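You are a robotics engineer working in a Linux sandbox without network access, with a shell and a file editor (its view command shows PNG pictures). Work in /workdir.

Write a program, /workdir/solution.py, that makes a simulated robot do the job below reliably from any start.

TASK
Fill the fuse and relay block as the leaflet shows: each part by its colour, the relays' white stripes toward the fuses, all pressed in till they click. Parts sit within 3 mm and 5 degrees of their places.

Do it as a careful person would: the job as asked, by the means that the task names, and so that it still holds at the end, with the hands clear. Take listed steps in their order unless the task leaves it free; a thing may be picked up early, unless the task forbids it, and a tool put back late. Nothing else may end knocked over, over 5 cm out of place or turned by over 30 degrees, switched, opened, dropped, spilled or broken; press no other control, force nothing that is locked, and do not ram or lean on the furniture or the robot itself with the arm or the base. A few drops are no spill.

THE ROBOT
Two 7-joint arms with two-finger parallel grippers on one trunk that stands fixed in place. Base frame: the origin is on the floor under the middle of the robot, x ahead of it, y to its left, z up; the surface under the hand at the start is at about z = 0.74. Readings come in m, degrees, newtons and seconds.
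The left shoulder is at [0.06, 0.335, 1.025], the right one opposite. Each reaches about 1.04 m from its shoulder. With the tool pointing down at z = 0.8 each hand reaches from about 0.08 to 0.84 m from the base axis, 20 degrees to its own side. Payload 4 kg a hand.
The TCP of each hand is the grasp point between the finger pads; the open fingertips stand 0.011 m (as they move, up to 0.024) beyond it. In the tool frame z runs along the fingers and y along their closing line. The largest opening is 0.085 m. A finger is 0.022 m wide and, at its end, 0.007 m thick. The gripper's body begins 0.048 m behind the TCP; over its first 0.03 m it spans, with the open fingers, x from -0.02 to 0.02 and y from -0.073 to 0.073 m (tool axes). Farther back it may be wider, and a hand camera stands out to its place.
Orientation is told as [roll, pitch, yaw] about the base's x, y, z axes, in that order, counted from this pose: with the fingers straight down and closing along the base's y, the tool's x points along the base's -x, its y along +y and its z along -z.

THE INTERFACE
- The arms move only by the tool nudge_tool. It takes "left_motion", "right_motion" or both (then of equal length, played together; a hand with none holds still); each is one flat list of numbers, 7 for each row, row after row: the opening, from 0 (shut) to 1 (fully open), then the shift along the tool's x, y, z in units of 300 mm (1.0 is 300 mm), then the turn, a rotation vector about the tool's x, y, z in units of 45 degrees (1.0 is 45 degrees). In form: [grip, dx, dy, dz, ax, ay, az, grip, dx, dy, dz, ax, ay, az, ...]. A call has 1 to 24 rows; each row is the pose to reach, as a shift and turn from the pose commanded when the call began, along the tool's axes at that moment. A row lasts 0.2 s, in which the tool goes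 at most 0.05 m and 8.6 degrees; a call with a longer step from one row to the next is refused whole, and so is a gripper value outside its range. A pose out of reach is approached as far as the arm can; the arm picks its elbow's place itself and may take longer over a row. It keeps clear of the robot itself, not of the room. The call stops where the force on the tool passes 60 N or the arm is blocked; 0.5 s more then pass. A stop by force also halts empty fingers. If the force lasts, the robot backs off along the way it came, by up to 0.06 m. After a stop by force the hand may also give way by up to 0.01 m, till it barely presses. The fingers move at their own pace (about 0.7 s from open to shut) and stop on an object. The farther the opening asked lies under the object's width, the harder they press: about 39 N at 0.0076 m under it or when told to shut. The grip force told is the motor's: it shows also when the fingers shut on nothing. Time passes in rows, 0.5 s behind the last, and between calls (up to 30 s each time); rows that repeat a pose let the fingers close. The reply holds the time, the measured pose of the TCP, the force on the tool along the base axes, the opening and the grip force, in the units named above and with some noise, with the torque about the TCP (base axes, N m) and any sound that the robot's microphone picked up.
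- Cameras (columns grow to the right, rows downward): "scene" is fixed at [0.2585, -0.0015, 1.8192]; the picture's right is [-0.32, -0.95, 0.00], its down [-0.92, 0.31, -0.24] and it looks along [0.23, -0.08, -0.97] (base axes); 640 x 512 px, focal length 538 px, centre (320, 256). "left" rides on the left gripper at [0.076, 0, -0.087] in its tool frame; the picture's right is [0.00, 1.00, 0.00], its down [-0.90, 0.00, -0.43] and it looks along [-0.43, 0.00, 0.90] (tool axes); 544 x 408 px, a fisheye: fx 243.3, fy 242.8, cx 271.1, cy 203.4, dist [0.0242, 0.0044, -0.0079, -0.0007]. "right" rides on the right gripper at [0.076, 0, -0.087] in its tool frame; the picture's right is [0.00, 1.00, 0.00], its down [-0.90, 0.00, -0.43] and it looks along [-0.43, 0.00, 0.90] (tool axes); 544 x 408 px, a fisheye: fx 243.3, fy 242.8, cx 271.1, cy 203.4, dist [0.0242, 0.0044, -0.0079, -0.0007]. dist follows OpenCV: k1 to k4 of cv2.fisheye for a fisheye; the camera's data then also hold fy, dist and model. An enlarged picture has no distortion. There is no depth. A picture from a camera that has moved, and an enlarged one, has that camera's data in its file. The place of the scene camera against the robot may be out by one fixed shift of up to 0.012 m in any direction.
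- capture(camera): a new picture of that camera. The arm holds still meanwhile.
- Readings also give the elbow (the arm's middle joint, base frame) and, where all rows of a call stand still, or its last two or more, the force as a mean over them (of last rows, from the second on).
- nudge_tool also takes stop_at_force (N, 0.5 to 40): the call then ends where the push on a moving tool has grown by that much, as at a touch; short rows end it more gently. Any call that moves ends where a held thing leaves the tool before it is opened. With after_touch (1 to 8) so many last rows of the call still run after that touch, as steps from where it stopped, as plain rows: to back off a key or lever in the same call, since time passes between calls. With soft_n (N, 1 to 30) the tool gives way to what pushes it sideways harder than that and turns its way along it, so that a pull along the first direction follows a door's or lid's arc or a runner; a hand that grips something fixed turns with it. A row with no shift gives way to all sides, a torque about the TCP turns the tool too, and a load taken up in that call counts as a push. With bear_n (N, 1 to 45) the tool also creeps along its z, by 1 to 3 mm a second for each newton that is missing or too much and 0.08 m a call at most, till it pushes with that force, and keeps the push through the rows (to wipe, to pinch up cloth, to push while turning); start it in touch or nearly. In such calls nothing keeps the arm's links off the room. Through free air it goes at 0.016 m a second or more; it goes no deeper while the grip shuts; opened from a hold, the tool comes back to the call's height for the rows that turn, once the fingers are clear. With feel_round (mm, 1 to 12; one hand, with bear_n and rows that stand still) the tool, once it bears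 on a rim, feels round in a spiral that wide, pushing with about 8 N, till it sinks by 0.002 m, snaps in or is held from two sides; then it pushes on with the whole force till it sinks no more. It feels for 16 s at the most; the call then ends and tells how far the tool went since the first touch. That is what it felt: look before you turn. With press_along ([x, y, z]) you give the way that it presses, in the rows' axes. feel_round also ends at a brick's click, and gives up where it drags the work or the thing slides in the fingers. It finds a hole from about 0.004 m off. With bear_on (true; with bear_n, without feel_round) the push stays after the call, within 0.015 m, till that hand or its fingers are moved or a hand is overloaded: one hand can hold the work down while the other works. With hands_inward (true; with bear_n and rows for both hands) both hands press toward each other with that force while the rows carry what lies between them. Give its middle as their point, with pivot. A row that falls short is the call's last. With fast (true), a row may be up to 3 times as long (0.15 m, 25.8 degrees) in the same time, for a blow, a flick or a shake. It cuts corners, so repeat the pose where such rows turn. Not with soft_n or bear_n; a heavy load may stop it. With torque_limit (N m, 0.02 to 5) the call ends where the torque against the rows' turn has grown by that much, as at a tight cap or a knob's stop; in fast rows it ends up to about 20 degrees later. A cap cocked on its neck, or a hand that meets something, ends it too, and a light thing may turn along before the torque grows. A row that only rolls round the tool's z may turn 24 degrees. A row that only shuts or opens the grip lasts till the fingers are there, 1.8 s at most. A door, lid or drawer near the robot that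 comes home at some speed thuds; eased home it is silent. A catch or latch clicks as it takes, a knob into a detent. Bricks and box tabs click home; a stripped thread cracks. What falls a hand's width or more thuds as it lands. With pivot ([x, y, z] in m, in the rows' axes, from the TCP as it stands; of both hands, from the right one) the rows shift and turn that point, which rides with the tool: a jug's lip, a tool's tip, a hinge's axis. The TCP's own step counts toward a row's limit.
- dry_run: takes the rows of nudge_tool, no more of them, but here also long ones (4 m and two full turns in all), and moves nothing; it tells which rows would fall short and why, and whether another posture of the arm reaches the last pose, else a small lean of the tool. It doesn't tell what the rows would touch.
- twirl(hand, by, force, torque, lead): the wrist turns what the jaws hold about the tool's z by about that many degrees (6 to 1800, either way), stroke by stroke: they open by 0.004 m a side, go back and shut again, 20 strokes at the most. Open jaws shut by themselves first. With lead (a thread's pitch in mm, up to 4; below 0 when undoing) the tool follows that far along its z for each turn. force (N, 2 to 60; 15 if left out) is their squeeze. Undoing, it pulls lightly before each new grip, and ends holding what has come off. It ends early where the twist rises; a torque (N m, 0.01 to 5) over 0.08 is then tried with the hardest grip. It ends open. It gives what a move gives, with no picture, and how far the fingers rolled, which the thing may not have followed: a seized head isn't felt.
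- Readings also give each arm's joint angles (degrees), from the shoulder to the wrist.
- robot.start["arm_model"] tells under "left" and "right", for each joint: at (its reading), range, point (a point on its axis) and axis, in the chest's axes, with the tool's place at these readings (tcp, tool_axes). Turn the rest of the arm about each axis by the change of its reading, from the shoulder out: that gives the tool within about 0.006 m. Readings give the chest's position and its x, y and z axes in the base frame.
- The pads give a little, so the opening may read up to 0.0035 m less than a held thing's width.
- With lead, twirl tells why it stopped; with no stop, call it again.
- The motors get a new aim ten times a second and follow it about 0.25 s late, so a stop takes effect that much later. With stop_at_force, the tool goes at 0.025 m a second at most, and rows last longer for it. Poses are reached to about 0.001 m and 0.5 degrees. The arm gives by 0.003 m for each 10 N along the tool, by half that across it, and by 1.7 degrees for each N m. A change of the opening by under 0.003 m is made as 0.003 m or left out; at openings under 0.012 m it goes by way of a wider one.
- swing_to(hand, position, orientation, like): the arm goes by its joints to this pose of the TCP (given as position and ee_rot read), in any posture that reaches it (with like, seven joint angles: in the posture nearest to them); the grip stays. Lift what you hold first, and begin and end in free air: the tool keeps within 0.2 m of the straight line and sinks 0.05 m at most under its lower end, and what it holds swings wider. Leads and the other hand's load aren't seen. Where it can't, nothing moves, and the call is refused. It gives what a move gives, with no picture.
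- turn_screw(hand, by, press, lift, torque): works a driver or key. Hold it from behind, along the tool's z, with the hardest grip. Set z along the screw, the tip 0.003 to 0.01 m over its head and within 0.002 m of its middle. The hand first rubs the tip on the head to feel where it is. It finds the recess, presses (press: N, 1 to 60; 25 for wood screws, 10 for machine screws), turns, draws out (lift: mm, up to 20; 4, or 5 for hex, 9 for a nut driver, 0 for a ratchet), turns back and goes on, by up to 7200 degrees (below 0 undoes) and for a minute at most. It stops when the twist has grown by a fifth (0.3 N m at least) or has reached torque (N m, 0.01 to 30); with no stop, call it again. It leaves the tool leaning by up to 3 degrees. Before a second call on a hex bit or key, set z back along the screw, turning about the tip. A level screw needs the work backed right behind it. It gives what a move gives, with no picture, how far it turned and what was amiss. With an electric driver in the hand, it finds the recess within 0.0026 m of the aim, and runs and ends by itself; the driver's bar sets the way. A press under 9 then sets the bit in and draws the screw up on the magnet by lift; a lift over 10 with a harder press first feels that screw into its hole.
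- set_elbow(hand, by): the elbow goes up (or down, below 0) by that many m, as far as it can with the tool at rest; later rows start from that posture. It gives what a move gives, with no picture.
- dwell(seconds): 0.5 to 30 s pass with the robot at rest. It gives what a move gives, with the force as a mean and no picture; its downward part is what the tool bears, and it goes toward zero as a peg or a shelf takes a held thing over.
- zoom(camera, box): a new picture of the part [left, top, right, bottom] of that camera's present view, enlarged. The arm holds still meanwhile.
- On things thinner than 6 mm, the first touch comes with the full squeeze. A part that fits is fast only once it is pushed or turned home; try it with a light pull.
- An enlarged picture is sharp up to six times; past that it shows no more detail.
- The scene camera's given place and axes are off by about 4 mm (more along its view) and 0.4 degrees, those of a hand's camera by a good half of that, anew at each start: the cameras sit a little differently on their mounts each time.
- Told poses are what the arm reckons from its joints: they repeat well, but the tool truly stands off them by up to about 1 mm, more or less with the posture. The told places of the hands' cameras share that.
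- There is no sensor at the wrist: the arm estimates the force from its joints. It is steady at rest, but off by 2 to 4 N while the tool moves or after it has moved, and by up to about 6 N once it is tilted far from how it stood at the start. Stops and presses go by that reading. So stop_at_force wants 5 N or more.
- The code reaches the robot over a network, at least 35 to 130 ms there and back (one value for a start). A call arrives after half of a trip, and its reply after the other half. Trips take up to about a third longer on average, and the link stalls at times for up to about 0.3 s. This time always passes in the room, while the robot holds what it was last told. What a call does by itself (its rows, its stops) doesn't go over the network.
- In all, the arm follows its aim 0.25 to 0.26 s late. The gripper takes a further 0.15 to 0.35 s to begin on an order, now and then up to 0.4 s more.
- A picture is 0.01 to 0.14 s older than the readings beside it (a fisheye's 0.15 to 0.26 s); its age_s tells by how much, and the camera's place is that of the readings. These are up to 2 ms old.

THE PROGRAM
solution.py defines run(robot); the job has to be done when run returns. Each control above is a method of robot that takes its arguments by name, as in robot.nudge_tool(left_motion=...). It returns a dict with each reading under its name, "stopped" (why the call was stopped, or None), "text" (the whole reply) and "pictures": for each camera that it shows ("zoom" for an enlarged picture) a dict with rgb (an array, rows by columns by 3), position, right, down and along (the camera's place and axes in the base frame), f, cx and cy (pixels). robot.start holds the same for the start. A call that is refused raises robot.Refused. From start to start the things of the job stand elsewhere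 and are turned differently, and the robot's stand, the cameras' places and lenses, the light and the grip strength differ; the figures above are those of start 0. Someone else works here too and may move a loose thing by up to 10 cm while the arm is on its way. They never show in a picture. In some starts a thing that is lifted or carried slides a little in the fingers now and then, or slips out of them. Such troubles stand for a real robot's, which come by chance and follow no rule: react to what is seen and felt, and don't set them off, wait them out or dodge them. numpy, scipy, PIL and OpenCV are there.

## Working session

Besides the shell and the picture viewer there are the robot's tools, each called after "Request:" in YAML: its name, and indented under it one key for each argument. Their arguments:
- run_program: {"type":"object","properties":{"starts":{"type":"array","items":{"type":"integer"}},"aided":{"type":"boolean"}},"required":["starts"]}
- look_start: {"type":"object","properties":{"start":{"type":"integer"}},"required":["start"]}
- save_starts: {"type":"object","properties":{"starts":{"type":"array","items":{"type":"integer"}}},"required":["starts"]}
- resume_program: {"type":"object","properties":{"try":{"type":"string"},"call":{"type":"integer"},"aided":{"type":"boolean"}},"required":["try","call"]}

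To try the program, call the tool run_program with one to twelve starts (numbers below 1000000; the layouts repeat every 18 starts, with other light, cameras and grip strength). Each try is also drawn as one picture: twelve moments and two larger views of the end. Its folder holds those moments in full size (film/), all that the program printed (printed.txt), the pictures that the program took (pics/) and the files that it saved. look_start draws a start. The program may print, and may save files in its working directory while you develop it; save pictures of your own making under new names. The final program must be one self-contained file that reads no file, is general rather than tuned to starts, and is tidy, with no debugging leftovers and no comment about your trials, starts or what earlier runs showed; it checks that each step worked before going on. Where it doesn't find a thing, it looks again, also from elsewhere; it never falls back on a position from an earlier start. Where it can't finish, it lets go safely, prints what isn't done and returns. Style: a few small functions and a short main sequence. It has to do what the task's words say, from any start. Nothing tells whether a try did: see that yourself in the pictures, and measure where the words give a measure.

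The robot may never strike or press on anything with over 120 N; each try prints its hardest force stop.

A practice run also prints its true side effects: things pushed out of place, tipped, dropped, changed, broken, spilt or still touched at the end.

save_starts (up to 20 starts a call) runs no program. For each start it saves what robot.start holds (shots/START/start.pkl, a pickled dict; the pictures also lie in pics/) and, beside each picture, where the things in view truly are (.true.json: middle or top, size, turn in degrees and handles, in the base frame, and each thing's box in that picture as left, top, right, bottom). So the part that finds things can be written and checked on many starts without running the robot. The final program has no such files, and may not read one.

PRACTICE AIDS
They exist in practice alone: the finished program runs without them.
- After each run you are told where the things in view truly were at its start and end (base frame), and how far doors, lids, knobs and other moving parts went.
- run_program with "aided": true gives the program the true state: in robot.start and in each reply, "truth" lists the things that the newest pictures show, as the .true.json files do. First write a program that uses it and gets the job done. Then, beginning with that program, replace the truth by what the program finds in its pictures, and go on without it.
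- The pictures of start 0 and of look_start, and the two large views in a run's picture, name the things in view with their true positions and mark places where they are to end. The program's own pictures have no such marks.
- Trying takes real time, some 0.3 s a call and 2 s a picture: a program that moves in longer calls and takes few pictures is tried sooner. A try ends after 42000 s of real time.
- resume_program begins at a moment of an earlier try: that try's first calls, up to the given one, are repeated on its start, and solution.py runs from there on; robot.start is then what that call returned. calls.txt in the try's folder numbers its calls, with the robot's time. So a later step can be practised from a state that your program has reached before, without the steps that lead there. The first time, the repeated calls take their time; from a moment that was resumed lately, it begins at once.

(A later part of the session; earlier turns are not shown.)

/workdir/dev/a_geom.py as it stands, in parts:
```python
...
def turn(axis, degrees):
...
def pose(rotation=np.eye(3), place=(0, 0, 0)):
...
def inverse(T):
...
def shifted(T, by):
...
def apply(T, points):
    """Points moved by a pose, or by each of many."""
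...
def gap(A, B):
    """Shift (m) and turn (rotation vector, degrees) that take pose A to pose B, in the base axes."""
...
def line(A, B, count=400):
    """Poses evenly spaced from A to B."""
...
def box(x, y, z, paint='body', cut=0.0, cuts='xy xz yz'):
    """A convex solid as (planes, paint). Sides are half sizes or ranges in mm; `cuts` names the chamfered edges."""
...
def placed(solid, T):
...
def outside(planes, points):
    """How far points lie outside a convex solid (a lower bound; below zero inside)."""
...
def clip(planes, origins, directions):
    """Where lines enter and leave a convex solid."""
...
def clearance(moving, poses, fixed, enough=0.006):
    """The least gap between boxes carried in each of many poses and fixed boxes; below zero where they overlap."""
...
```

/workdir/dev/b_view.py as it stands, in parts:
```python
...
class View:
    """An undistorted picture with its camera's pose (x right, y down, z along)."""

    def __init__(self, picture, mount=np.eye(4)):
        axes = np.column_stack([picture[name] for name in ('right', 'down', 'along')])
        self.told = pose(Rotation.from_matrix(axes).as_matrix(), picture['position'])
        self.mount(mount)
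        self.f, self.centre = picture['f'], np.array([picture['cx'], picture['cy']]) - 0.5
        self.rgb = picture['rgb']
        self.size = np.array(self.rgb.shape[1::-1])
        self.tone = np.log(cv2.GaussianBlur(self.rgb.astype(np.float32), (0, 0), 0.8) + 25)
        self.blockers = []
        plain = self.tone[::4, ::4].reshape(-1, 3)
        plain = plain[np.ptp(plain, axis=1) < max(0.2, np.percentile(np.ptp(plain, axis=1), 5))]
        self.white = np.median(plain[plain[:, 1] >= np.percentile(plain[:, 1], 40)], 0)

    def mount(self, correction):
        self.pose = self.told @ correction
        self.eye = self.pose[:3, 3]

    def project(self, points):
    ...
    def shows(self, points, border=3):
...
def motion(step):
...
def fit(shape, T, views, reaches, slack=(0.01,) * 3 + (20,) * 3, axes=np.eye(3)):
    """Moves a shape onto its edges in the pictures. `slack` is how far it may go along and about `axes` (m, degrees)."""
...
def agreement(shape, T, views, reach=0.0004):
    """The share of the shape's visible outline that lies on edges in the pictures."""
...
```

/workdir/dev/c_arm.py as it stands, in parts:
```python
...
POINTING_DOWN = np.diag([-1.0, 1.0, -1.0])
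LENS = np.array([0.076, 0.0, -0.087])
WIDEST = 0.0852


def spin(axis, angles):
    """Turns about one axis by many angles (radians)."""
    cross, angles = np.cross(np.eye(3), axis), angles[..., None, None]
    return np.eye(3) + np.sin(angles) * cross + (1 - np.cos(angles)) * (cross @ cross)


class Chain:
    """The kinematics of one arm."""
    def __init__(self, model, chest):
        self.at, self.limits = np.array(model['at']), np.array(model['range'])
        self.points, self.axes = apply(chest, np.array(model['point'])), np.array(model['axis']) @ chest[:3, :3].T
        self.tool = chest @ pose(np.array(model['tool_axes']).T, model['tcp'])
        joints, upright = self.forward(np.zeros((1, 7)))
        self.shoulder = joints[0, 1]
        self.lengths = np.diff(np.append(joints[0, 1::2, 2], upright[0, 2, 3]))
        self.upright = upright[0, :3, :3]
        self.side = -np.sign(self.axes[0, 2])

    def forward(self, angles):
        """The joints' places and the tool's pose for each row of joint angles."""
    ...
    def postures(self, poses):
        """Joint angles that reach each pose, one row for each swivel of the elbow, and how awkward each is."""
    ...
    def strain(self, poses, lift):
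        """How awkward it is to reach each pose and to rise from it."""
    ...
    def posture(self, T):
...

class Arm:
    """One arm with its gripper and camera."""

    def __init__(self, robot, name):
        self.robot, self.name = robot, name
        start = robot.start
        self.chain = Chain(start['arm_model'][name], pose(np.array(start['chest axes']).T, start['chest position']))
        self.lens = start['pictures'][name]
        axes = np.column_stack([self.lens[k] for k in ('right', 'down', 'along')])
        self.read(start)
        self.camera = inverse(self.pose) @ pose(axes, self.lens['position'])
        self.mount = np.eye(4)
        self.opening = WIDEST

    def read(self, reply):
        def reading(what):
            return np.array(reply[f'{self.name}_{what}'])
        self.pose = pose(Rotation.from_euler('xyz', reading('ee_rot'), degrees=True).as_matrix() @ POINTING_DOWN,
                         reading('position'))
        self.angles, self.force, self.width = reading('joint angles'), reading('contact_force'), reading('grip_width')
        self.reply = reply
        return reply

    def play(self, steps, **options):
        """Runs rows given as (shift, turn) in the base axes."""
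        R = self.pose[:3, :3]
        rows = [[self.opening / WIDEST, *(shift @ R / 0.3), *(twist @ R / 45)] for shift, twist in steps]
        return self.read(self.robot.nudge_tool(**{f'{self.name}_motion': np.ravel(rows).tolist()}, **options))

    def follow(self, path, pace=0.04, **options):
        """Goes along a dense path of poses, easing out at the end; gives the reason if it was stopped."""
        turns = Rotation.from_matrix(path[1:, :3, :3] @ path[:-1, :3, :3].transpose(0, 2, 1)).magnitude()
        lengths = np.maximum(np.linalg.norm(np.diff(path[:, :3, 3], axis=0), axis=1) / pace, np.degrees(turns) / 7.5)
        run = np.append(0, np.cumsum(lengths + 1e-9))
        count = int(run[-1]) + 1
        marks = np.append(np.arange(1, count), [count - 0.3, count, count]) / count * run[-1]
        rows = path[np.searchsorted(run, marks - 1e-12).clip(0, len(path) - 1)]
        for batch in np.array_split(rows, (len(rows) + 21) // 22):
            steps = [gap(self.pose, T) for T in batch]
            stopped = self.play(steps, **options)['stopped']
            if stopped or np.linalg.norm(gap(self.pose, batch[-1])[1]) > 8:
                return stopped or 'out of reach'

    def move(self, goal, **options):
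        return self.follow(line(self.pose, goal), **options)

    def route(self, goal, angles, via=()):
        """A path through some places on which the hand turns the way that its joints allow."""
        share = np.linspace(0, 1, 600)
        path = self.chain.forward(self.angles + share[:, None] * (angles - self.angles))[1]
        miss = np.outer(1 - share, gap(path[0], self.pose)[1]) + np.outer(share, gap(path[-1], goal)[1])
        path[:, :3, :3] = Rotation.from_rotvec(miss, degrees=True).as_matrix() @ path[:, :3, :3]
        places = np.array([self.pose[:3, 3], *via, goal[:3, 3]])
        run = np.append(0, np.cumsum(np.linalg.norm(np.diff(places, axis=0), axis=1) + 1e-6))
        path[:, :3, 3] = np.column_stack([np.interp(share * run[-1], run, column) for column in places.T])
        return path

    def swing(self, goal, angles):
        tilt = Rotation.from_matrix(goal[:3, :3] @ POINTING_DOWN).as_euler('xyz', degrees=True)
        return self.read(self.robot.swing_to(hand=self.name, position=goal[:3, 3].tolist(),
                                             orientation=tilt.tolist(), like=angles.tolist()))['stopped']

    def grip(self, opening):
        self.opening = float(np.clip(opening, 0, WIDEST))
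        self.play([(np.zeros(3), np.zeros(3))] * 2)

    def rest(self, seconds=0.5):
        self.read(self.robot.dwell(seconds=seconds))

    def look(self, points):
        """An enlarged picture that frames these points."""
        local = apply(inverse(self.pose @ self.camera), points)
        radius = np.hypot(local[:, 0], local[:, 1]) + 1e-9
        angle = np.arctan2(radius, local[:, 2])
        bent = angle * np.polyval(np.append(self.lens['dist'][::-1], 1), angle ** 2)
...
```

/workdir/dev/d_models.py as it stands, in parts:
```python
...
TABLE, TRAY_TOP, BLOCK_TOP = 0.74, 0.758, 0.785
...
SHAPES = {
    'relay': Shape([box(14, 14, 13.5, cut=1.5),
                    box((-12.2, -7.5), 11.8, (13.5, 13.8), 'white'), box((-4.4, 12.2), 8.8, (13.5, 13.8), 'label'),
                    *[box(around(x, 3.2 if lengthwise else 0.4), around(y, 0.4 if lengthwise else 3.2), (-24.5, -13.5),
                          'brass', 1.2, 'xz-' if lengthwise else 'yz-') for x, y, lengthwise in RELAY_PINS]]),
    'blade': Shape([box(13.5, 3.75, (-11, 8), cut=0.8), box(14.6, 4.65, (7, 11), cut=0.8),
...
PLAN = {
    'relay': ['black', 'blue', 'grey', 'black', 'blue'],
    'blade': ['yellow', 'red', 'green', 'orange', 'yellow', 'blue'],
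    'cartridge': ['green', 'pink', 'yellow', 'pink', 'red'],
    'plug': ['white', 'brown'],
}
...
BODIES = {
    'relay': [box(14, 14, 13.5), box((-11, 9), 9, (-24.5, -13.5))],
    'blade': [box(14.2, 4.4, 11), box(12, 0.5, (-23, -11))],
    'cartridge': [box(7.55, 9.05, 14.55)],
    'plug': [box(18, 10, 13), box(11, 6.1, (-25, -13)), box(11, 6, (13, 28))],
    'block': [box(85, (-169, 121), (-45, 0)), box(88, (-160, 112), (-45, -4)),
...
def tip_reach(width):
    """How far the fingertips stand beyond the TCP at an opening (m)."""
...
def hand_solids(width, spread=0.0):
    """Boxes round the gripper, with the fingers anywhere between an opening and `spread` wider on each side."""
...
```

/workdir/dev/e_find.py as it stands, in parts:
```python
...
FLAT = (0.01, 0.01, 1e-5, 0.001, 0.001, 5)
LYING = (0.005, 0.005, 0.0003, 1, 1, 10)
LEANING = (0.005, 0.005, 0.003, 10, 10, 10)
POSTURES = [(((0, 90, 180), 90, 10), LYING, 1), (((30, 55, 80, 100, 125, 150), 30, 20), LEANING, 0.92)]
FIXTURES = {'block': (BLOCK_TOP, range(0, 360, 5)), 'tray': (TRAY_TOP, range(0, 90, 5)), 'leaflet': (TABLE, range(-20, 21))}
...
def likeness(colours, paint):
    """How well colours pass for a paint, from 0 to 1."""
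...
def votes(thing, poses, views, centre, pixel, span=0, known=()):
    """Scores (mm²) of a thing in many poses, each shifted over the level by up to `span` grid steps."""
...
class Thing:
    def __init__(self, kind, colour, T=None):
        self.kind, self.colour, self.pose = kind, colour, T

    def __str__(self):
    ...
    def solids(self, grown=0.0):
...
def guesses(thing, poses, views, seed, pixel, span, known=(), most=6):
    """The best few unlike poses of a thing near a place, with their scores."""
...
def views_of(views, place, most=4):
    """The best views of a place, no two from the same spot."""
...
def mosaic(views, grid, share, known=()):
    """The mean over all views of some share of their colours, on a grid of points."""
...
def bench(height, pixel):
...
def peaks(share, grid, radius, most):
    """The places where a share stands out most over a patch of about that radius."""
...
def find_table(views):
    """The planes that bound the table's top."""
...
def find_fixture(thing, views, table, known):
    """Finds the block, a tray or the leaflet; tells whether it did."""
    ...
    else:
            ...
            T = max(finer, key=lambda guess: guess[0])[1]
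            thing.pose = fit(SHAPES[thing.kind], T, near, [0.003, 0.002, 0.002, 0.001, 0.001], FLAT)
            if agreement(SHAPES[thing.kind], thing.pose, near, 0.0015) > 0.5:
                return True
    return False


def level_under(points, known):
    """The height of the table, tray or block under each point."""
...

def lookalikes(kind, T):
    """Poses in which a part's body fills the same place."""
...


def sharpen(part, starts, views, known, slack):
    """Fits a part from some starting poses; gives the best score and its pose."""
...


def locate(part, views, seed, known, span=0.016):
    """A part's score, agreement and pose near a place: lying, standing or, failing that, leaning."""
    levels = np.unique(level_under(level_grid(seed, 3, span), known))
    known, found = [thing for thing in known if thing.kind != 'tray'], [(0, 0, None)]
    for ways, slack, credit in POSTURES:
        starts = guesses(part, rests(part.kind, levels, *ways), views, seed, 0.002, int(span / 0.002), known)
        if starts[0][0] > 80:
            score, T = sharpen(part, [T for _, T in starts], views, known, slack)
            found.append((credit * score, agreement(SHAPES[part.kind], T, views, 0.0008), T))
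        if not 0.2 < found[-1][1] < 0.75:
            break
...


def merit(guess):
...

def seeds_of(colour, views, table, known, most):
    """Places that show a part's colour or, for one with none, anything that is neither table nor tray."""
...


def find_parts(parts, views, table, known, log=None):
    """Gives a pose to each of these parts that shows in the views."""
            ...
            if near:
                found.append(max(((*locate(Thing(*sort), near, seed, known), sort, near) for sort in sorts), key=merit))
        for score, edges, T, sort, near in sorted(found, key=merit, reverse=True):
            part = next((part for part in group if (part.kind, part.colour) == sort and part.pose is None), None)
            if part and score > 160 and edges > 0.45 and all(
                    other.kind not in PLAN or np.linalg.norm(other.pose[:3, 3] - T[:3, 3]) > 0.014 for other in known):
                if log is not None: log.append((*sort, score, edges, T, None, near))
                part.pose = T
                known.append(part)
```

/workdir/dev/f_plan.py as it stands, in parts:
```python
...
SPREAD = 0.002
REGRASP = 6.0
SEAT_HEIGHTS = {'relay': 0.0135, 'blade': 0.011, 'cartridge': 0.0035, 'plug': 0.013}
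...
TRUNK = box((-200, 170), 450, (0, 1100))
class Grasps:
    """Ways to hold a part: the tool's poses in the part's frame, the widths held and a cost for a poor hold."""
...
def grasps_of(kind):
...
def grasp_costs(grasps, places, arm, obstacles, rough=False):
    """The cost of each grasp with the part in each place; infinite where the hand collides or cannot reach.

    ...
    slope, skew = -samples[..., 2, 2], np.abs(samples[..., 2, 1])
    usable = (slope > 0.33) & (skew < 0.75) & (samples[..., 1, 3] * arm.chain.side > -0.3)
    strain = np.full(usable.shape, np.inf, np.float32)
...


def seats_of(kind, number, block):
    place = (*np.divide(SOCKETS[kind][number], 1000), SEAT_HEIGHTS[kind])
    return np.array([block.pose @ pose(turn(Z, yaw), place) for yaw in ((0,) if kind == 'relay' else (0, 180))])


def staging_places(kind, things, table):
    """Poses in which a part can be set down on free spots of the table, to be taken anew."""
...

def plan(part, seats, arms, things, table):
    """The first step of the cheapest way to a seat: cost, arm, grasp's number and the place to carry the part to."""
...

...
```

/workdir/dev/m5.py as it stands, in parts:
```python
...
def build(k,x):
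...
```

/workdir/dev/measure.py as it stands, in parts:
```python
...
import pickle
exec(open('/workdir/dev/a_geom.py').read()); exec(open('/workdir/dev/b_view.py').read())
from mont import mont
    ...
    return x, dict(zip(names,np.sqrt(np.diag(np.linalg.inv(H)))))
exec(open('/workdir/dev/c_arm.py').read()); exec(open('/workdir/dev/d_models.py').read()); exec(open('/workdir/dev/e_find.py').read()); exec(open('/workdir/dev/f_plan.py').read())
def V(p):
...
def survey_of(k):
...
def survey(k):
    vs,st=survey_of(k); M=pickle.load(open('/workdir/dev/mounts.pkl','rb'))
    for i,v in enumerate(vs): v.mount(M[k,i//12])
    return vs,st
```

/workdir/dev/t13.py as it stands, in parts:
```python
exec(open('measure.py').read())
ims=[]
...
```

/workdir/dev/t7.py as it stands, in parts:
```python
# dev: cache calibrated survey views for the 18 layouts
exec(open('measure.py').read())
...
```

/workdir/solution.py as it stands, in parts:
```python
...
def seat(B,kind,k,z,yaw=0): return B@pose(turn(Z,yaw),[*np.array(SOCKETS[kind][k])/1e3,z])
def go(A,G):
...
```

View /workdir/pics/z0.png

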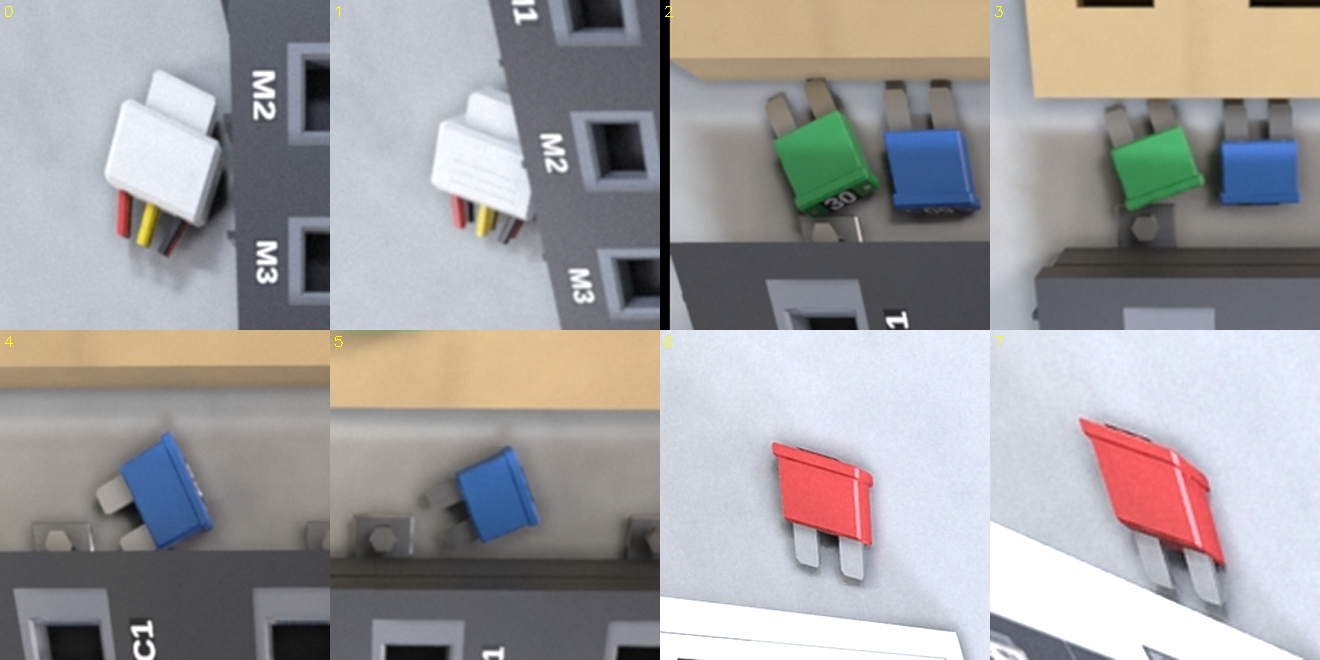

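```bash
cd /workdir/dev; python - <<'E'
s=open('c_arm.py').read()
a=s.index('class Arm:')
s=s[:a]+'''class Arm:
    """One arm with its gripper and camera."""

    def __init__(self, robot, name):
        self.robot, self.name = robot, name
        start = robot.start
        self.chain = Chain(start['arm_model'][name], pose(np.array(start['chest axes']).T, start['chest position']))
        self.side, self.lens = self.chain.side, start['pictures'][name]
        self.opening, self.mount, self.white, self.clicks = WIDEST, np.eye(4), None, 0
        self.read(start)
        self.camera = inverse(self.pose) @ View(self.lens).pose
        self.home = upright(-90 * self.side, (0.45, 0.5 * self.side, 1.0))

    def read(self, reply):
        def reading(what):
            return np.array(reply[f'{self.name}_{what}'])
        self.pose = pose(Rotation.from_euler('xyz', reading('ee_rot'), degrees=True).as_matrix() @ POINTING_DOWN,
                         reading('position'))
        self.angles, self.force, self.width = reading('joint angles'), reading('contact_force'), reading('grip_width')
        self.clicks += any(sound in str(reply.get('heard')) for sound in ('snap', 'click'))
        self.reply = reply
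        return reply.get('stopped')

    def at(self, T, reach=0.004, angle=3):
        shift, twist = gap(self.pose, T)
        return np.linalg.norm(shift) < reach and np.linalg.norm(twist) < angle

    def play(self, steps, **options):
        """Runs rows given as (shift, turn) in the base axes; gives the reason if it was stopped."""
        R = self.pose[:3, :3]
        rows = [[self.opening / WIDEST, *(shift @ R / 0.3), *(twist @ R / 45)] for shift, twist in steps]
        return self.read(self.robot.nudge_tool(**{f'{self.name}_motion': np.ravel(rows).tolist()}, **options))

    def follow(self, path, pace=0.04, **options):
        """Goes along a dense path of poses, easing out at the end; gives the reason if it was stopped."""
        turns = Rotation.from_matrix(path[1:, :3, :3] @ path[:-1, :3, :3].transpose(0, 2, 1)).magnitude()
        lengths = np.maximum(np.linalg.norm(np.diff(path[:, :3, 3], axis=0), axis=1) / pace, np.degrees(turns) / 7)
        run = np.append(0, np.cumsum(lengths + 1e-9))
        count = int(run[-1]) + 1
        marks = np.append(np.arange(1, count), [count - 0.3, count, count]) / count * run[-1]
        rows = path[np.searchsorted(run, marks - 1e-12).clip(0, len(path) - 1)]
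        for batch in np.array_split(rows, (len(rows) + 21) // 22):
            steps = [gap(self.pose, T) for T in batch]
            if np.linalg.norm(steps[0][0]) > 0.049 or np.linalg.norm(steps[0][1]) > 8.5:
                return 'fell behind'
            stopped = self.play(steps, **options)
            if stopped:
                return stopped

    def move(self, goal, **options):
        return self.follow(line(self.pose, goal), **options)

    def settle(self, goal):
        """A short move that is repeated until it is exact."""
        for _ in range(3):
            if not self.at(goal, 0.0004, 0.35):
                self.move(goal, pace=0.01)

    def rise(self, height, pace=0.015):
        return self.move(shifted(self.pose, height * Z), pace=pace)

    def route(self, start, goal, via):
        """A path on which the hand turns the way that its joints allow: straight through `via`, or as the joints go."""
        share = np.linspace(0, 1, 1000)
        path = self.chain.forward(self.angles + share[:, None] * (self.chain.posture(goal) - self.angles))[1]
        shift, twist = (np.outer(1 - share, a) + np.outer(share, b) for a, b in zip(gap(path[0], start), gap(path[-1], goal)))
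        path[:, :3, :3] = Rotation.from_rotvec(twist, degrees=True).as_matrix() @ path[:, :3, :3]
        path[:, :3, 3] += shift
        if via is not None:
            places = np.array([start[:3, 3], *via, goal[:3, 3]])
            run = np.append(0, np.cumsum(np.linalg.norm(np.diff(places, axis=0), axis=1) + 1e-6))
            path[:, :3, 3] = np.column_stack([np.interp(share * run[-1], run, column) for column in places.T])
        path[:, 2, 3] = path[:, 2, 3].clip(min(start[2, 3], goal[2, 3]))
        return path

    def swing(self, goal):
        tilt = Rotation.from_matrix(goal[:3, :3] @ POINTING_DOWN).as_euler('xyz', degrees=True)
        return self.read(self.robot.swing_to(hand=self.name, position=goal[:3, 3].tolist(), orientation=tilt.tolist(),
                                             like=self.chain.posture(goal).tolist()))

    def grip(self, opening):
        opening = float(np.clip(opening, 0, WIDEST))
        if opening != self.opening:
            self.opening = opening
            self.play([(np.zeros(3), np.zeros(3))] * 2)

    def bear(self, newtons, shift=np.zeros(3), rows=6, **options):
        """Presses straight down with a force, while going sideways by `shift`."""
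        steps = [(shift * share, np.zeros(3)) for share in np.linspace(0, 1, rows)]
        return self.play(steps, bear_n=newtons, press_along=(-self.pose[2, :3]).tolist(), **options)

    def look(self, centre, radius):
        """An enlarged picture of the space round a place."""
        local = apply(inverse(self.pose @ self.camera), centre + radius * np.vstack([np.eye(3), -np.eye(3)]))
        aside = np.hypot(local[:, 0], local[:, 1]) + 1e-9
        angle = np.arctan2(aside, local[:, 2])
        bent = angle * np.polyval(np.append(self.lens['dist'][::-1], 1), angle ** 2)
        pixels = local[:, :2] * (self.lens['f'] * bent / aside)[:, None] + [self.lens['cx'], self.lens['cy']]
        size = self.lens['rgb'].shape[1::-1]
        low, high = np.clip(pixels.min(0), 0, np.subtract(size, 30)), np.clip(pixels.max(0), 30, size)
        reply = self.robot.zoom(camera=self.name, box=[int(v) for v in (*low, *high + 0.99)])
        view = View(reply['pictures']['zoom'])
        view.adjust(self.mount, self.white)
        view.blockers = [placed(solid, self.pose) for solid in hand_solids(self.width)[:7]]
        return view
'''
s=s.replace('''def spin(''','''def upright(yaw, place, tilt=0):
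    """A pose of the tool that points down, or leans toward its camera's side."""
    return pose(turn(Z, yaw) @ turn(Y, -tilt) @ POINTING_DOWN, place)


def spin(''').replace("LENS = np.array([0.076, 0.0, -0.087])\n","").replace("self.upright","self.straight").replace("joints, upright =","joints, straight =").replace("upright[0,","straight[0,")
open('c_arm.py','w').write(s)

s=open('b_view.py').read()
s=s.replace("def __init__(self, picture, mount=np.eye(4)):","def __init__(self, picture):").replace("        self.mount(mount)\n","        self.adjust(np.eye(4))\n")
s=s.replace('''    def mount(self, correction):
        self.pose = self.told @ correction
        self.eye = self.pose[:3, 3]
''','''    def adjust(self, mount, white=None):
        """Corrects for how the camera truly sits and for the tone that the table usually has in it."""
        self.pose = self.told @ mount
        self.eye = self.pose[:3, 3]
        if white is not None:
            self.white = white + np.clip(self.white[1] - white[1], -0.1, 0.1)
''')
open('b_view.py','w').write(s)
s=open('measure.py').read().replace("v.mount(M[k,i//12])","v.adjust(M[k,i//12],np.median([w.white for w in vs[i//12*12:][:12]],0))").replace("f_plan.py').read())","f_plan.py').read()); exec(open('/workdir/dev/g_work.py').read())")
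open('measure.py','w').write(s)

s=open('e_find.py').read()
s=s.replace("self.kind, self.colour, self.pose = kind, colour, T","self.kind, self.colour, self.pose = kind, colour, T\n        self.seated, self.misses = False, []")
a=s.index('def sharpen('); b=s.index('def locate(')
s=s[:a]+'''def sharpen(part, starts, views, known, slack, axes=np.eye(3), doubt=0):
    """Fits a part from some starting poses; gives its score, agreement and pose.

    A lookalike is taken only if it scores better by `doubt`."""
    shape = SHAPES[part.kind]
    poses = np.array([lookalikes(part.kind, fit(shape, T, views, [0.002, 0.0012, 0.0008], slack, axes)) for T in starts])
    scores = votes(part, poses.reshape(-1, 4, 4), views, starts[0][:3, 3], 0.0007, known=known).reshape(len(starts), -1)
    scores[:, 1:] -= doubt
    T = fit(shape, poses.reshape(-1, 4, 4)[scores.argmax()], views, [0.0008, 0.0005, 0.0004, 0.0003], slack, axes)
    return scores.max(), agreement(shape, T, views, 0.0008), T


'''+s[b:]
s=s.replace('''            score, T = sharpen(part, [T for _, T in starts], views, known, slack)
            found.append((credit * score, agreement(SHAPES[part.kind], T, views, 0.0008), T))
''','''            score, edges, T = sharpen(part, [T for _, T in starts], views, known, slack)
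            found.append((credit * score, edges, T))
''')
s=s.replace('''    known, found = [thing for thing in known if thing.kind != 'tray'], [(0, 0, None)]
''','''    known, found = masks_at(seed, known), [(0, 0, None)]
''').replace('''def lookalikes(''','''def masks_at(place, known):
    """The known things that no part near a place can stand on."""
    on_block = level_under(place[None], known)[0] > TRAY_TOP + 0.01 and place[2] > BLOCK_TOP
    return [thing for thing in known if thing.kind != 'tray' and not (on_block and thing.kind == 'block')]


def lookalikes(''')
a=s.index('def seeds_of('); b=s.index('def find_parts(')
s=s[:a]+'''def convincing(guess):
    return guess[0] > 160 and guess[1] > 0.45


def seeds_of(colour, views, table, known, most):
    """Places that show a part's colour or, for one with none, anything that is neither table nor tray."""
    def shares(paints, grid, masks):
        return mosaic(views, grid, lambda colours: sum(likeness(colours, paint) for paint in paints), masks)
    paints = {'white': ['white', 'red', 'yellow'], 'black': ['brass'], 'grey': ['brass']}.get(colour, [colour])
    grid, others = bench(TABLE + 0.014, 0.003), [thing for thing in known if thing.kind != 'tray']
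    if colour in ('black', 'grey'):
        share = np.where(level_under(grid, known) > TABLE, shares(['plain'], grid, others),
                         mosaic(views, grid, lambda colours: 1 - likeness(colours, 'table'), known))
    else:
        share = shares(paints, grid, others)
    seeds = peaks(share * (outside(table, grid) < -0.01), grid, 0.009, most + 4 * (colour in ('black', 'grey')))
    grid = bench(BLOCK_TOP + 0.01, 0.003)
    share = shares(paints, grid, [thing for thing in others if thing.kind != 'block'])
    return [*seeds, *peaks(share * (level_under(grid, known) > TRAY_TOP + 0.01), grid, 0.009, 2)]


'''+s[b:]
s=s.replace("if part and score > 160 and edges > 0.45 and all(","if part and convincing((score, edges)) and all(")
s+='''

def calibrate(arm, views, block):
    """Finds how the camera truly sits on the hand, from the block seen with the hand turned several ways."""
    shape, marks = SHAPES['block'], []
    for view in views:
        if view.shows(apply(block.pose, shape.points)).mean() > 0.25:
            T = guesses(block, pose(block.pose[:3, :3], BLOCK_TOP * Z)[None], [view], block.pose[:3, 3], 0.0015, 7)[0][1]
            T = fit(shape, T, [view], [0.0015, 0.001, 0.001, 0.0006, 0.0004, 0.0004], (0.005,) * 3 + (1,) * 3)
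            points = shape.points[view.shows(apply(T, shape.points))][::5]
            if agreement(shape, T, [view]) > 0.5:
                marks.append((view, points, view.project(apply(T, points)), view.scale(apply(T, points))[:, None]))

    def misses(x):
        T, errors = block.pose @ motion(np.array([*x[6:8], 0, 0, 0, x[8]])), [x / spread / 3]
        for view, points, pixels, scale in marks:
            view.adjust(motion(x))
            errors.append(1000 * ((view.project(apply(T, points)) - pixels) / scale).ravel())
        return np.concatenate(errors)
    spread = np.array([0.003] * 3 + [0.3] * 3 + [0.01, 0.01, 1])
    x = least_squares(misses, np.zeros(9), x_scale=spread, loss='soft_l1', f_scale=0.3).x
    arm.mount, arm.white = motion(x), np.median([view.white for view in views], 0)
    for view in views:
        view.adjust(arm.mount, arm.white)
    return len(marks)
'''
open('e_find.py','w').write(s)

s=open('f_plan.py').read()
a=s.index('def plan(')
s=s[:a]+'''def solids_of(things):
    return [TRUNK] + [solid for thing in things for solid in thing.solids()]


def single(grasp, width):
    return Grasps([grasp], [width], [0])


class Planner:
    """Works out how a part gets to its seat: at once, or set down and taken anew once or twice on the way."""

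    def __init__(self, part, seats, arms, things, table):
        self.part, self.seats, self.arms, self.things, self.table = part, seats, arms, things, table
        self.grasps, self.obstacles = grasps_of(part.kind), solids_of(things)
        self.places, self.rests = seats, np.zeros(len(seats))
        self.put = self.costs(seats) + self.grasps.flaws + 2 * (1 + (seats[0] @ self.grasps.poses)[:, 2, 2])

    def costs(self, places, rough=False):
        return np.stack([grasp_costs(self.grasps, places, arm, self.obstacles, rough) for arm in self.arms], 1)

    def add_stops(self):
        if len(self.places) == len(self.seats):
            stops = staging_places(self.part.kind, self.things, self.table)
            there, direct = self.costs(stops, rough=True), self.put
            for _ in range(2):
                rests = (there + self.grasps.flaws + self.put.min(0)).min((1, 2)) + REGRASP
                self.put = np.concatenate([direct, there + rests[:, None, None]])
            self.places, self.rests = np.concatenate([self.seats, stops]), np.append(self.rests, rests)

    def first_step(self):
        """The arm, grasp and width to take the part with and the place to carry it to, or None."""
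        take = self.costs(self.part.pose[None])[0] + self.grasps.flaws
        for missed in self.part.misses:
            take += 5 * (np.einsum('nij,ij->n', self.part.pose[:3, :3] @ self.grasps.poses[:, :3, :3], missed) > 2.75)
        if np.isfinite(take).any() and (take + self.put).min() > REGRASP + 4:
            self.add_stops()
        total = take + self.put
        place, arm, grasp = np.unravel_index(total.argmin(), total.shape)
        if np.isfinite(total.min()):
            return self.arms[arm], self.grasps.poses[grasp], self.grasps.widths[grasp], self.places[place]

    def place_for(self, arm, grasp, width):
        """Where to carry the part to as it is held now, or None."""
        for _ in range(2):
            total = self.rests + grasp_costs(single(grasp, width), pose(place=LEEWAY * Z) @ self.places, arm, self.obstacles)[:, 0]
            if np.isfinite(total.min()):
                return self.places[total.argmin()]
            self.add_stops()

    def drag(self):
        """The arm, its pose and the shift to drag a part by its top to where it can be taken, or None."""
        T, body = self.part.pose, BODIES[self.part.kind]
        top = T[:3, 3] + Z * BODIES[self.part.kind][0][0][1::2, 3] @ np.abs(T[2, :3]) * Z
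        tools = [upright(yaw, top, tilt) for yaw in range(0, 360, 15) for tilt in (0, 15, 30, -15, -30)]
        tools = np.array([shifted(G, 0.011 * np.sign(G[2, 0].round(3)) * G[:3, 0] - tip_reach(0) * G[:3, 2]) for G in tools])
        touches, best = Grasps(inverse(T) @ tools, np.zeros(len(tools)), np.zeros(len(tools))), (np.inf, None)
        tight = min(clearance(body, T[None], self.obstacles)[0], 0) - 0.0007
        for length, heading in itertools.product((0.015, 0.03, 0.05, 0.08), range(0, 360, 20)):
            shift = length * turn(Z, heading) @ X
            path = line(T, shifted(T, shift), 6)
            levels = level_under(path[:, :3, 3], self.things)
            if (clearance(body, path, self.obstacles).min() > tight and np.ptp(levels) == 0
                    and outside(self.table, path[-1, :3, 3]) < -0.04):
                holds = np.array([grasp_costs(touches, path, arm, self.obstacles).max(0) for arm in self.arms])
                cost = holds.min() + (self.costs(path[-1:]) + self.grasps.flaws).min() + 30 * length
                arm, touch = np.unravel_index(holds.argmin(), holds.shape)
                if cost < best[0]:
                    best = cost, (self.arms[arm], tools[touch], shift)
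        return best[1]
'''
s=s.replace("top = T[:3, 3] + Z * BODIES[self.part.kind][0][0][1::2, 3] @ np.abs(T[2, :3]) * Z","top = T[:3, 3] + Z * (body[0][0][1::2, 3] @ np.abs(T[2, :3]))")
s=s.replace("REGRASP = 6.0","LEEWAY = 0.0025\nREGRASP = 6.0").replace("arm.chain.side","arm.side")
open('f_plan.py','w').write(s)
E
cat > g_work.py <<'E'


# ---------------------------------------------------------------- the workplace

CRUISE = 0.9
HOVER = 0.045
STATIONS = [[(0.68, 0.42), (0.52, 0.28), (0.65, 0.14), (0.52, 0.0)], [(0.5, 0.48), (0.7, 0.3), (0.42, 0.14), (0.64, 0.04)]]


class Trouble(Exception):
    """A step did not work."""


class Lost(Trouble):
    """A part is not where it was thought to be."""


class Workplace:
    """The arms and all that is known of the things on the table."""

    def __init__(self, robot):
        self.arms = [Arm(robot, 'left'), Arm(robot, 'right')]
        self.block = Thing('block', 'black')
        self.fixtures = [self.block, Thing('tray', 'tan'), Thing('tray', 'tan'), Thing('leaflet', 'white')]
        self.parts = [Thing(kind, colour) for kind in PLAN for colour in PLAN[kind]]
        self.table, self.filled = None, set()

    def known(self, but=None):
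        return [thing for thing in self.fixtures + self.parts if thing.pose is not None and thing is not but]

    def planner(self, part, number):
        return Planner(part, seats_of(part.kind, number, self.block.pose), self.arms, self.known(part), self.table)


def safe_path(place, arm, goal, load):
    """A path that rises, crosses over everything and comes down on the goal."""
    obstacles, hand = solids_of(place.known()), hand_solids(max(arm.width, arm.opening)) + load
    found = []
    for height in (CRUISE, CRUISE + 0.07):
        ends = [shifted(T, max(0, height - T[2, 3]) * Z) for T in (arm.pose, goal)]
        inward = [np.minimum(T[:3, 3], [0.56, 1, 2]) for T in ends]
        for via in ([], inward, None, [(0.48, 0.2 * arm.side, height + 0.03)]):
            across = arm.route(*ends, via)
            angles, costs = arm.chain.postures(across[::20])
            room = clearance(hand, across[::20], obstacles, 0.02).min()
            strained = np.isinf(costs.min(1)[2:]).mean()
            found.append((room < 0.004, strained, -room, np.concatenate([line(arm.pose, ends[0]), across, line(ends[1], goal)])))
            if room > 0.015 and not strained:
                return found[-1][-1]
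    tight, _, _, path = min(found, key=lambda way: way[:3])
    log('route', [(round(w[1], 2), round(-w[2], 3)) for w in found])
    if tight:
        raise Trouble('no free way')
    return path


def travel(place, arm, goal, load=()):
    """Takes a hand through free air to a pose, with the other hand out of the way."""
    for other in place.arms:
        if other is not arm and not other.at(other.home, 0.05, 180) and goal is not arm.home:
            travel(place, other, other.home)
    if np.isinf(arm.chain.strain(goal[None], 0)[0]):
        raise Trouble('out of reach')
    for attempt in range(4):
        if arm.at(goal) or load and arm.width < 0.003:
            return
        if attempt == 2 and arm.pose[2, 3] > CRUISE - 0.01:
            arm.swing(shifted(goal, max(0, CRUISE + 0.06 - goal[2, 3]) * Z))
        stopped = arm.move(goal, pace=0.02) if arm.at(goal, 0.03, 12) else arm.follow(safe_path(place, arm, goal, list(load)))
        if stopped or not arm.at(goal):
            log('travel', stopped, gap(arm.pose, goal), arm.angles, arm.chain.posture(goal).round())
    if not arm.at(goal):
        raise Trouble('the arm does not get there')


def tour(place, arm, stations):
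    """Pictures of the table from some stations on an arm's side."""
    views = []
    arm.grip(WIDEST)
    for x, y in stations:
        travel(place, arm, upright(-90 * arm.side, (x, y * arm.side, 1.0)))
        views += [arm.look(np.array([ahead, (y + 0.05) * arm.side, TABLE]), 0.13) for ahead in (0.4, 0.6, 0.8)]
    return views


def circle_block(place, arm):
    """Pictures of the block with the hand turned well to either side."""
    views, middle = [], apply(place.block.pose, np.array([0, -0.024, 0]))
    for yaw, back, aside in ((-170, 0.03, 0.08), (-20, 0.1, 0.02)):
        wanted = upright(yaw * arm.side, middle + [-back, aside * arm.side, 0.16])
        nearer = line(wanted, upright(yaw * arm.side, (0.45, 0.25 * arm.side, wanted[2, 3])), 20)
        travel(place, arm, nearer[(arm.chain.strain(nearer, 0) + np.linspace(0, 4, 20)).argmin()])
        views += [arm.look(middle + y * Y, 0.11) for y in (-0.07, 0.07)]
    return views


def survey(place, stations):
    """Looks the whole table over: checks what is known to be on it and searches for the rest."""
    seen = [tour(place, arm, stations) for arm in place.arms]
    views = seen[0] + seen[1]
    if place.block.pose is None:
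        place.table = find_table(views)
        if not find_fixture(place.block, views, place.table, []):
            raise Trouble('the block is not found')
        find_fixture(place.fixtures[-1], views, place.table, [place.block])
        for arm, own in zip(place.arms[::-1], seen[::-1]):
            own += circle_block(place, arm)
            log('calibrated', calibrate(arm, own, place.block), arm.mount[:3, 3])
        views = seen[0] + seen[1]
        place.block.pose = fit(SHAPES['block'], place.block.pose, views, [0.002, 0.001, 0.001, 0.0005], FLAT)
    for number, fixture in enumerate(place.fixtures[1:], 1):
        find_fixture(fixture, views, place.table, [thing for thing in place.fixtures[:number] if thing.pose is not None])
    for part in place.parts:
        if part.pose is not None and not part.seated and not confirm(place, part, views_of(views, part.pose[:3, 3])):
            part.pose = None
    find_parts([part for part in place.parts if part.pose is None], views, place.table, place.known())
    log('survey', [(str(t), None if t.pose is None else t.pose[:3, 3].round(4).tolist()) for t in place.fixtures + place.parts if not t.seated])


def confirm(place, part, views):
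    """Sets a loose part's pose right from new pictures; tells whether it is still about there."""
    if not views:
        return False
    known, level = place.known(part), np.abs(part.pose[2, :3]).max() > np.cos(np.radians(3))
    guess = sharpen(part, [part.pose], views, masks_at(part.pose[:3, 3], known), LYING if level else LEANING, doubt=12)
    if guess[1] < 0.7 or not convincing(guess):
        other = locate(part, views, part.pose[:3, 3], known)
        guess = other if merit(other) > 1.1 * merit(guess) else guess
    log(' seen', part, round(guess[0]), round(guess[1], 2), *(() if guess[2] is None else shown(gap(part.pose, guess[2]))))
    keep('seen', part, views, guess[2], part.pose)
    if convincing(guess):
        part.pose = guess[2]
    return convincing(guess)


# ---------------------------------------------------------------- handling a part

def inspect(place, arm, part, tool):
    """Brings the hand over a part and checks on the way down where it truly is."""
    views = []
    for height in (HOVER + 0.05, HOVER):
        travel(place, arm, shifted(tool, height * Z))
        views.append(arm.look(part.pose[:3, 3], 0.038))
    if not confirm(place, part, views):
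        part.pose = None
        raise Lost(f'the {part} is gone')


def take(place, arm, part, grasp, width):
    """Picks a part up; tells whether it did, or whether the part lay otherwise than planned."""
    before, obstacles = part.pose, solids_of(place.known(part))
    room = clearance(hand_solids(width, SPREAD + 0.003), (before @ grasp)[None], obstacles)[0]
    arm.grip(width + 2 * SPREAD + np.clip(0.004 + 2 * room, 0.0005, 0.006))
    inspect(place, arm, part, before @ grasp)
    tool, (shift, twist) = part.pose @ grasp, gap(before, part.pose)
    if np.linalg.norm(shift) > 0.008 or np.linalg.norm(twist) > 10 or np.isinf(
            grasp_costs(single(grasp, width), shifted(part.pose, 0.0007 * Z)[None], arm, obstacles)[0, 0]):
        return False
    arm.move(shifted(tool, 0.03 * Z), pace=0.015)
    arm.settle(shifted(tool, 0.03 * Z))
    stopped = arm.move(tool, pace=0.005, stop_at_force=10)
    log(' down', stopped, *shown(gap(tool, arm.pose)), arm.force, arm.width)
    if arm.pose[2, 3] < tool[2, 3] + 0.0025:
        arm.grip(0)
    if not -0.005 < arm.width - width < 0.003 or arm.opening:
        log(' width', arm.width, width)
        part.misses.append(tool[:3, :3])
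        let_go(arm, max(width, arm.width))
        raise Trouble(f'no hold on the {part}')
    part.held, part.pose = inverse(arm.pose) @ part.pose, None
    arm.rise(HOVER, pace=0.01)
    return True


def let_go(arm, width):
    arm.grip(width + 2 * SPREAD + 0.001)
    arm.rise(HOVER, pace=0.01)


def check_hold(arm, part):
    """Finds how a part now sits between the fingers, where it may have slid or turned."""
    if arm.width < 0.003:
        raise Lost(f'the {part} slipped out')
    T, axes = arm.pose @ part.held, arm.pose[:3, :3]
    views = [arm.look(T[:3, 3], 0.036)]
    guess = sharpen(part, [T], views, (), IN_HAND, axes, doubt=12)
    if guess[1] < 0.75:
        steps = np.arange(-0.012, 0.0121, 0.002)
        poses = np.array([pose(turn(axes[:, 1], angle) @ T[:3, :3], T[:3, 3] + axes @ [x, 0, z])
                          for angle in range(-30, 31, 10) for x in steps for z in steps])
        scores = votes(part, poses, views, T[:3, 3], 0.001)[:, 0]
        other = sharpen(part, poses[np.argsort(-scores)[:12]], views, (), IN_HAND, axes, doubt=12)
        guess = other if merit(other) > 1.05 * merit(guess) else guess
    log(' held', round(guess[0]), round(guess[1], 2), *shown([v @ axes for v in gap(T, guess[2])]), arm.width)
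    keep('held', part, views, guess[2], T, tool=arm.pose)
    if guess[1] > 0.4:
        part.held = inverse(arm.pose) @ guess[2]


def carry(place, arm, part, number, target):
    """Carries a held part to just over a place that suits the way it is held; gives that place."""
    width = arm.width + 0.001
    for _ in range(4):
        load = [placed(solid, part.held) for solid in BODIES[part.kind]]
        travel(place, arm, shifted(target @ inverse(part.held), (HOVER - 0.01) * Z), load)
        check_hold(arm, part)
        grasp, obstacles = inverse(part.held), solids_of(place.known())
        if arm.at(target @ grasp, 0.06, 25) and np.isfinite(
                grasp_costs(single(grasp, width), shifted(target, LEEWAY * Z)[None], arm, obstacles)[0, 0]):
            return target
        target = place.planner(part, number).place_for(arm, grasp, width)
        log(' new target', None if target is None else target[:3, 3])
        if target is None:
            break
    raise Trouble(f'the {part} sits badly in the fingers')


def set_down(arm, part, target):
    tool = target @ inverse(part.held)
    arm.settle(shifted(tool, 0.012 * Z))
    stopped = arm.move(shifted(tool, -0.0005 * Z), pace=0.003, stop_at_force=7)
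    log(' set', stopped, *shown(gap(tool, arm.pose)), arm.force)
    part.pose, part.held, part.misses = target, None, []
    let_go(arm, arm.width + 0.003)


def refined_seat(place, arm, part, seat):
    """The seat as the camera sees it from where the hand is now."""
    view = arm.look(seat[:3, 3], 0.07)
    view.blockers += [placed(solid, arm.pose @ part.held) for solid in BODIES[part.kind]]
    view.blockers += [solid for other in place.parts if other.seated for solid in other.solids(0.001)]
    near = place.block.pose @ pose(place=apply(inverse(place.block.pose), seat[:3, 3]) * [1, 1, 0])
    T = fit(SHAPES['block'], place.block.pose, [view], [0.001, 0.001, 0.0005, 0.0003], (0.001, 0.001, 1e-5, 0.001, 0.001, 0.2))
    better = T @ inverse(place.block.pose) @ seat
    log(' block', round(agreement(SHAPES['block'], T, [view]), 2), *shown(gap(seat, better)))
    return better if agreement(SHAPES['block'], T, [view]) > 0.4 else seat


def insert(place, arm, part, seat):
    """Leads a held part into its socket, pushes it in as far as the fingers can and lets go."""
    depth = -SHAPES[part.kind].corners[:, 2].min() - SEAT_HEIGHTS[part.kind]
    aim = refined_seat(place, arm, part, seat)

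    def short():
        return (arm.pose @ part.held)[2, 3] - aim[2, 3]
    clicks = arm.clicks
    for attempt in range(3):
        arm.settle(shifted(aim @ inverse(part.held), (depth + 0.004) * Z))
        check_hold(arm, part)
        arm.settle(shifted(aim @ inverse(part.held), (depth + 0.004) * Z))
        stopped = arm.move(aim @ inverse(part.held), pace=0.003, stop_at_force=10)
        log(' in', stopped, *shown(gap(aim, arm.pose @ part.held)), arm.force, arm.clicks - clicks)
        if short() > depth - 0.0035 and attempt and arm.width > 0.003:
            arm.bear(10, rows=3, feel_round=4)
            log(' feel', arm.reply['text'][-300:], *shown(gap(aim, arm.pose @ part.held)))
        if arm.width < 0.003:
            raise Lost(f'the {part} slipped out')
        if short() < depth - 0.0035:
            break
        arm.rise(0.008)
    else:
        raise Trouble(f'the {part} does not find its socket')
    for force in (20, 35):
        if arm.clicks == clicks:
            arm.bear(force)
            log(' bear', force, *shown(gap(aim, arm.pose @ part.held)), arm.force, arm.clicks - clicks)
    ease(arm)
    part.pose, part.held, part.misses = seat, None, []
    let_go(arm, arm.width + 0.001)
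    return arm.clicks > clicks


def ease(arm):
    """Takes the push off, so that the hand does not jump when the fingers open."""
    for _ in range(2):
        if arm.force[2] > 6:
            arm.play([((arm.force - 3 * Z) * [0.0001, 0.0001, 0.00022], np.zeros(3))] * 2)


def press(place, arm, part):
    """Presses a part that stands in its socket home with the fingertips; tells whether it clicked."""
    width = 0.025 if part.kind == 'plug' else 0
    top = part.pose[:3, 3] + Z * (BODIES[part.kind][0][0][5, 3] + tip_reach(width))
    tools = np.array([pose(part.pose[:3, :3], top) @ upright(yaw, (0, 0, 0), tilt) for yaw in (90, 270) for tilt in (0, 8, -8)])
    costs = np.array([grasp_costs(Grasps(inverse(part.pose) @ tools, [width] * 6, [0] * 6), part.pose[None], each,
                                  solids_of(place.known(part)))[0] + (each is not arm) for each in place.arms])
    best, tool = np.unravel_index(costs.argmin(), costs.shape)
    arm, tool = place.arms[best], tools[tool]
    arm.grip(width)
    travel(place, arm, shifted(tool, HOVER * Z))
    arm.settle(shifted(tool, 0.028 * Z))
    clicks = arm.clicks
    arm.move(shifted(tool, -0.003 * Z), pace=0.005, stop_at_force=8)
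    log(' touch', *shown(gap(tool, arm.pose)), arm.force)
    arm.bear(45)
    log(' press', *shown(gap(tool, arm.pose)), arm.force, arm.clicks - clicks)
    if arm.clicks == clicks:
        arm.play([(-0.001 * k * Z, np.zeros(3)) for k in (1, 2, 3, 3, 3)])
        log(' more', *shown(gap(tool, arm.pose)), arm.force, arm.clicks - clicks)
    arm.rise(HOVER + 0.01)
    return arm, arm.clicks > clicks


def stands_home(arm, part):
    """Whether a part shows in its seat, the right way round."""
    view = arm.look(part.pose[:3, 3], 0.036)
    view.blockers.append(placed(box(60, 60, (-60, -1000 * SEAT_HEIGHTS[part.kind])), part.pose))
    score, edges, T = sharpen(part, [part.pose], [view], (), (0.001, 0.001, 0.004, 2, 2, 2), doubt=12)
    shift, twist = gap(part.pose, T)
    log(' home', round(score), round(edges, 2), *shown((shift, twist)))
    keep('home', part, [view], T, part.pose)
    return edges > 0.45 and np.linalg.norm(shift) < 0.002 and np.linalg.norm(twist) < 4


def advance(place, part, number, arm, grasp, width, target):
    """Takes a part one step on its way: to its seat, or to a spot where it can be taken better."""
    log(f"{arm.reply['time']:.0f} {part} {number} {arm.name} {'xyz'[np.abs(grasp[:3, 1]).argmax()]}",
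        [round(np.degrees(np.arccos(-(T @ grasp)[2, 2]))) for T in (part.pose, target)], part.pose[:3, 3], target[:3, 3])
    if not take(place, arm, part, grasp, width):
        return
    target = carry(place, arm, part, number, target)
    if target[2, 3] < BLOCK_TOP:
        set_down(arm, part, target)
        return
    clicked = insert(place, arm, part, target)
    if not clicked:
        arm, clicked = press(place, arm, part)
    if not (stands_home(arm, part) or clicked):
        raise Trouble(f'the {part} is not home')
    part.seated = True
    place.filled.add((part.kind, number))


def drag(place, part, arm, tool, shift):
    """Draws a part that cannot be taken where it lies into the open, with the fingertips on its top."""
    before = part.pose
    log('drag', part, shift)
    arm.grip(0.05)
    inspect(place, arm, part, tool)
    if np.linalg.norm(gap(before, part.pose)[0]) < 0.005:
        tool = shifted(tool, gap(before, part.pose)[0])
        arm.grip(0)
        arm.settle(shifted(tool, 0.015 * Z))
        arm.move(shifted(tool, -0.004 * Z), pace=0.003, stop_at_force=5)
        arm.bear(6, shift, rows=int(np.linalg.norm(shift) / 0.004) + 3)
        arm.rise(HOVER)
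        part.pose = shifted(part.pose, shift)
        arm.grip(0.05)
        inspect(place, arm, part, shifted(tool, shift))


def put_away(place, arm, part):
    """Sets a held part down gently on a free spot, however it sits in the fingers."""
    spots = staging_places(part.kind, place.known(), place.table)[:, :3, 3]
    tools = np.array([pose(turn(Z, yaw) @ arm.pose[:3, :3], spot + (HOVER + 0.03) * Z)
                      for spot in np.unique(spots * [1, 1, 0], axis=0) + TABLE * Z for yaw in range(0, 360, 20)])
    load = [placed(solid, part.held) for solid in BODIES[part.kind]]
    room = clearance(hand_solids(arm.width) + load, pose(place=-HOVER * Z) @ tools, solids_of(place.known()))
    travel(place, arm, tools[(arm.chain.strain(tools, 0.1) - 1000 * room).argmin()], load)
    arm.move(shifted(arm.pose, -(HOVER + 0.02) * Z), pace=0.005, stop_at_force=7)
    part.held = None
    let_go(arm, arm.width + 0.006)


def work_on(place, kind):
    """Does the next possible step for the empty sockets of one kind."""
    stuck = []
    for number, colour in enumerate(PLAN[kind]):
        for part in sorted(place.parts, key=lambda part: len(part.misses)):
            if (kind, number) not in place.filled and (part.kind, part.colour, part.seated) == (kind, colour, False):
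                if part.pose is None:
                    raise Lost(f'the {part} is not found')
                stuck.append(place.planner(part, number))
                step = stuck[-1].first_step()
                if step:
                    return advance(place, part, number, *step)
    for planner in stuck:
        way = planner.drag()
        if way:
            return drag(place, planner.part, *way)
    raise Lost(f'no way to take a {kind}')


def fill(place, kind):
    """Fills all sockets of one kind, starting over where a step goes wrong."""
    searches = 0
    for _ in range(6 * len(PLAN[kind]) + 6):
        if all((kind, number) in place.filled for number in range(len(PLAN[kind]))) or searches > 6:
            return
        try:
            work_on(place, kind)
        except Trouble as trouble:
            print(trouble)
            for part in place.parts:
                for arm in place.arms:
                    if part.held is not None and arm.opening == 0 and arm.width > 0.003:
                        put_away(place, arm, part)
                part.held = None
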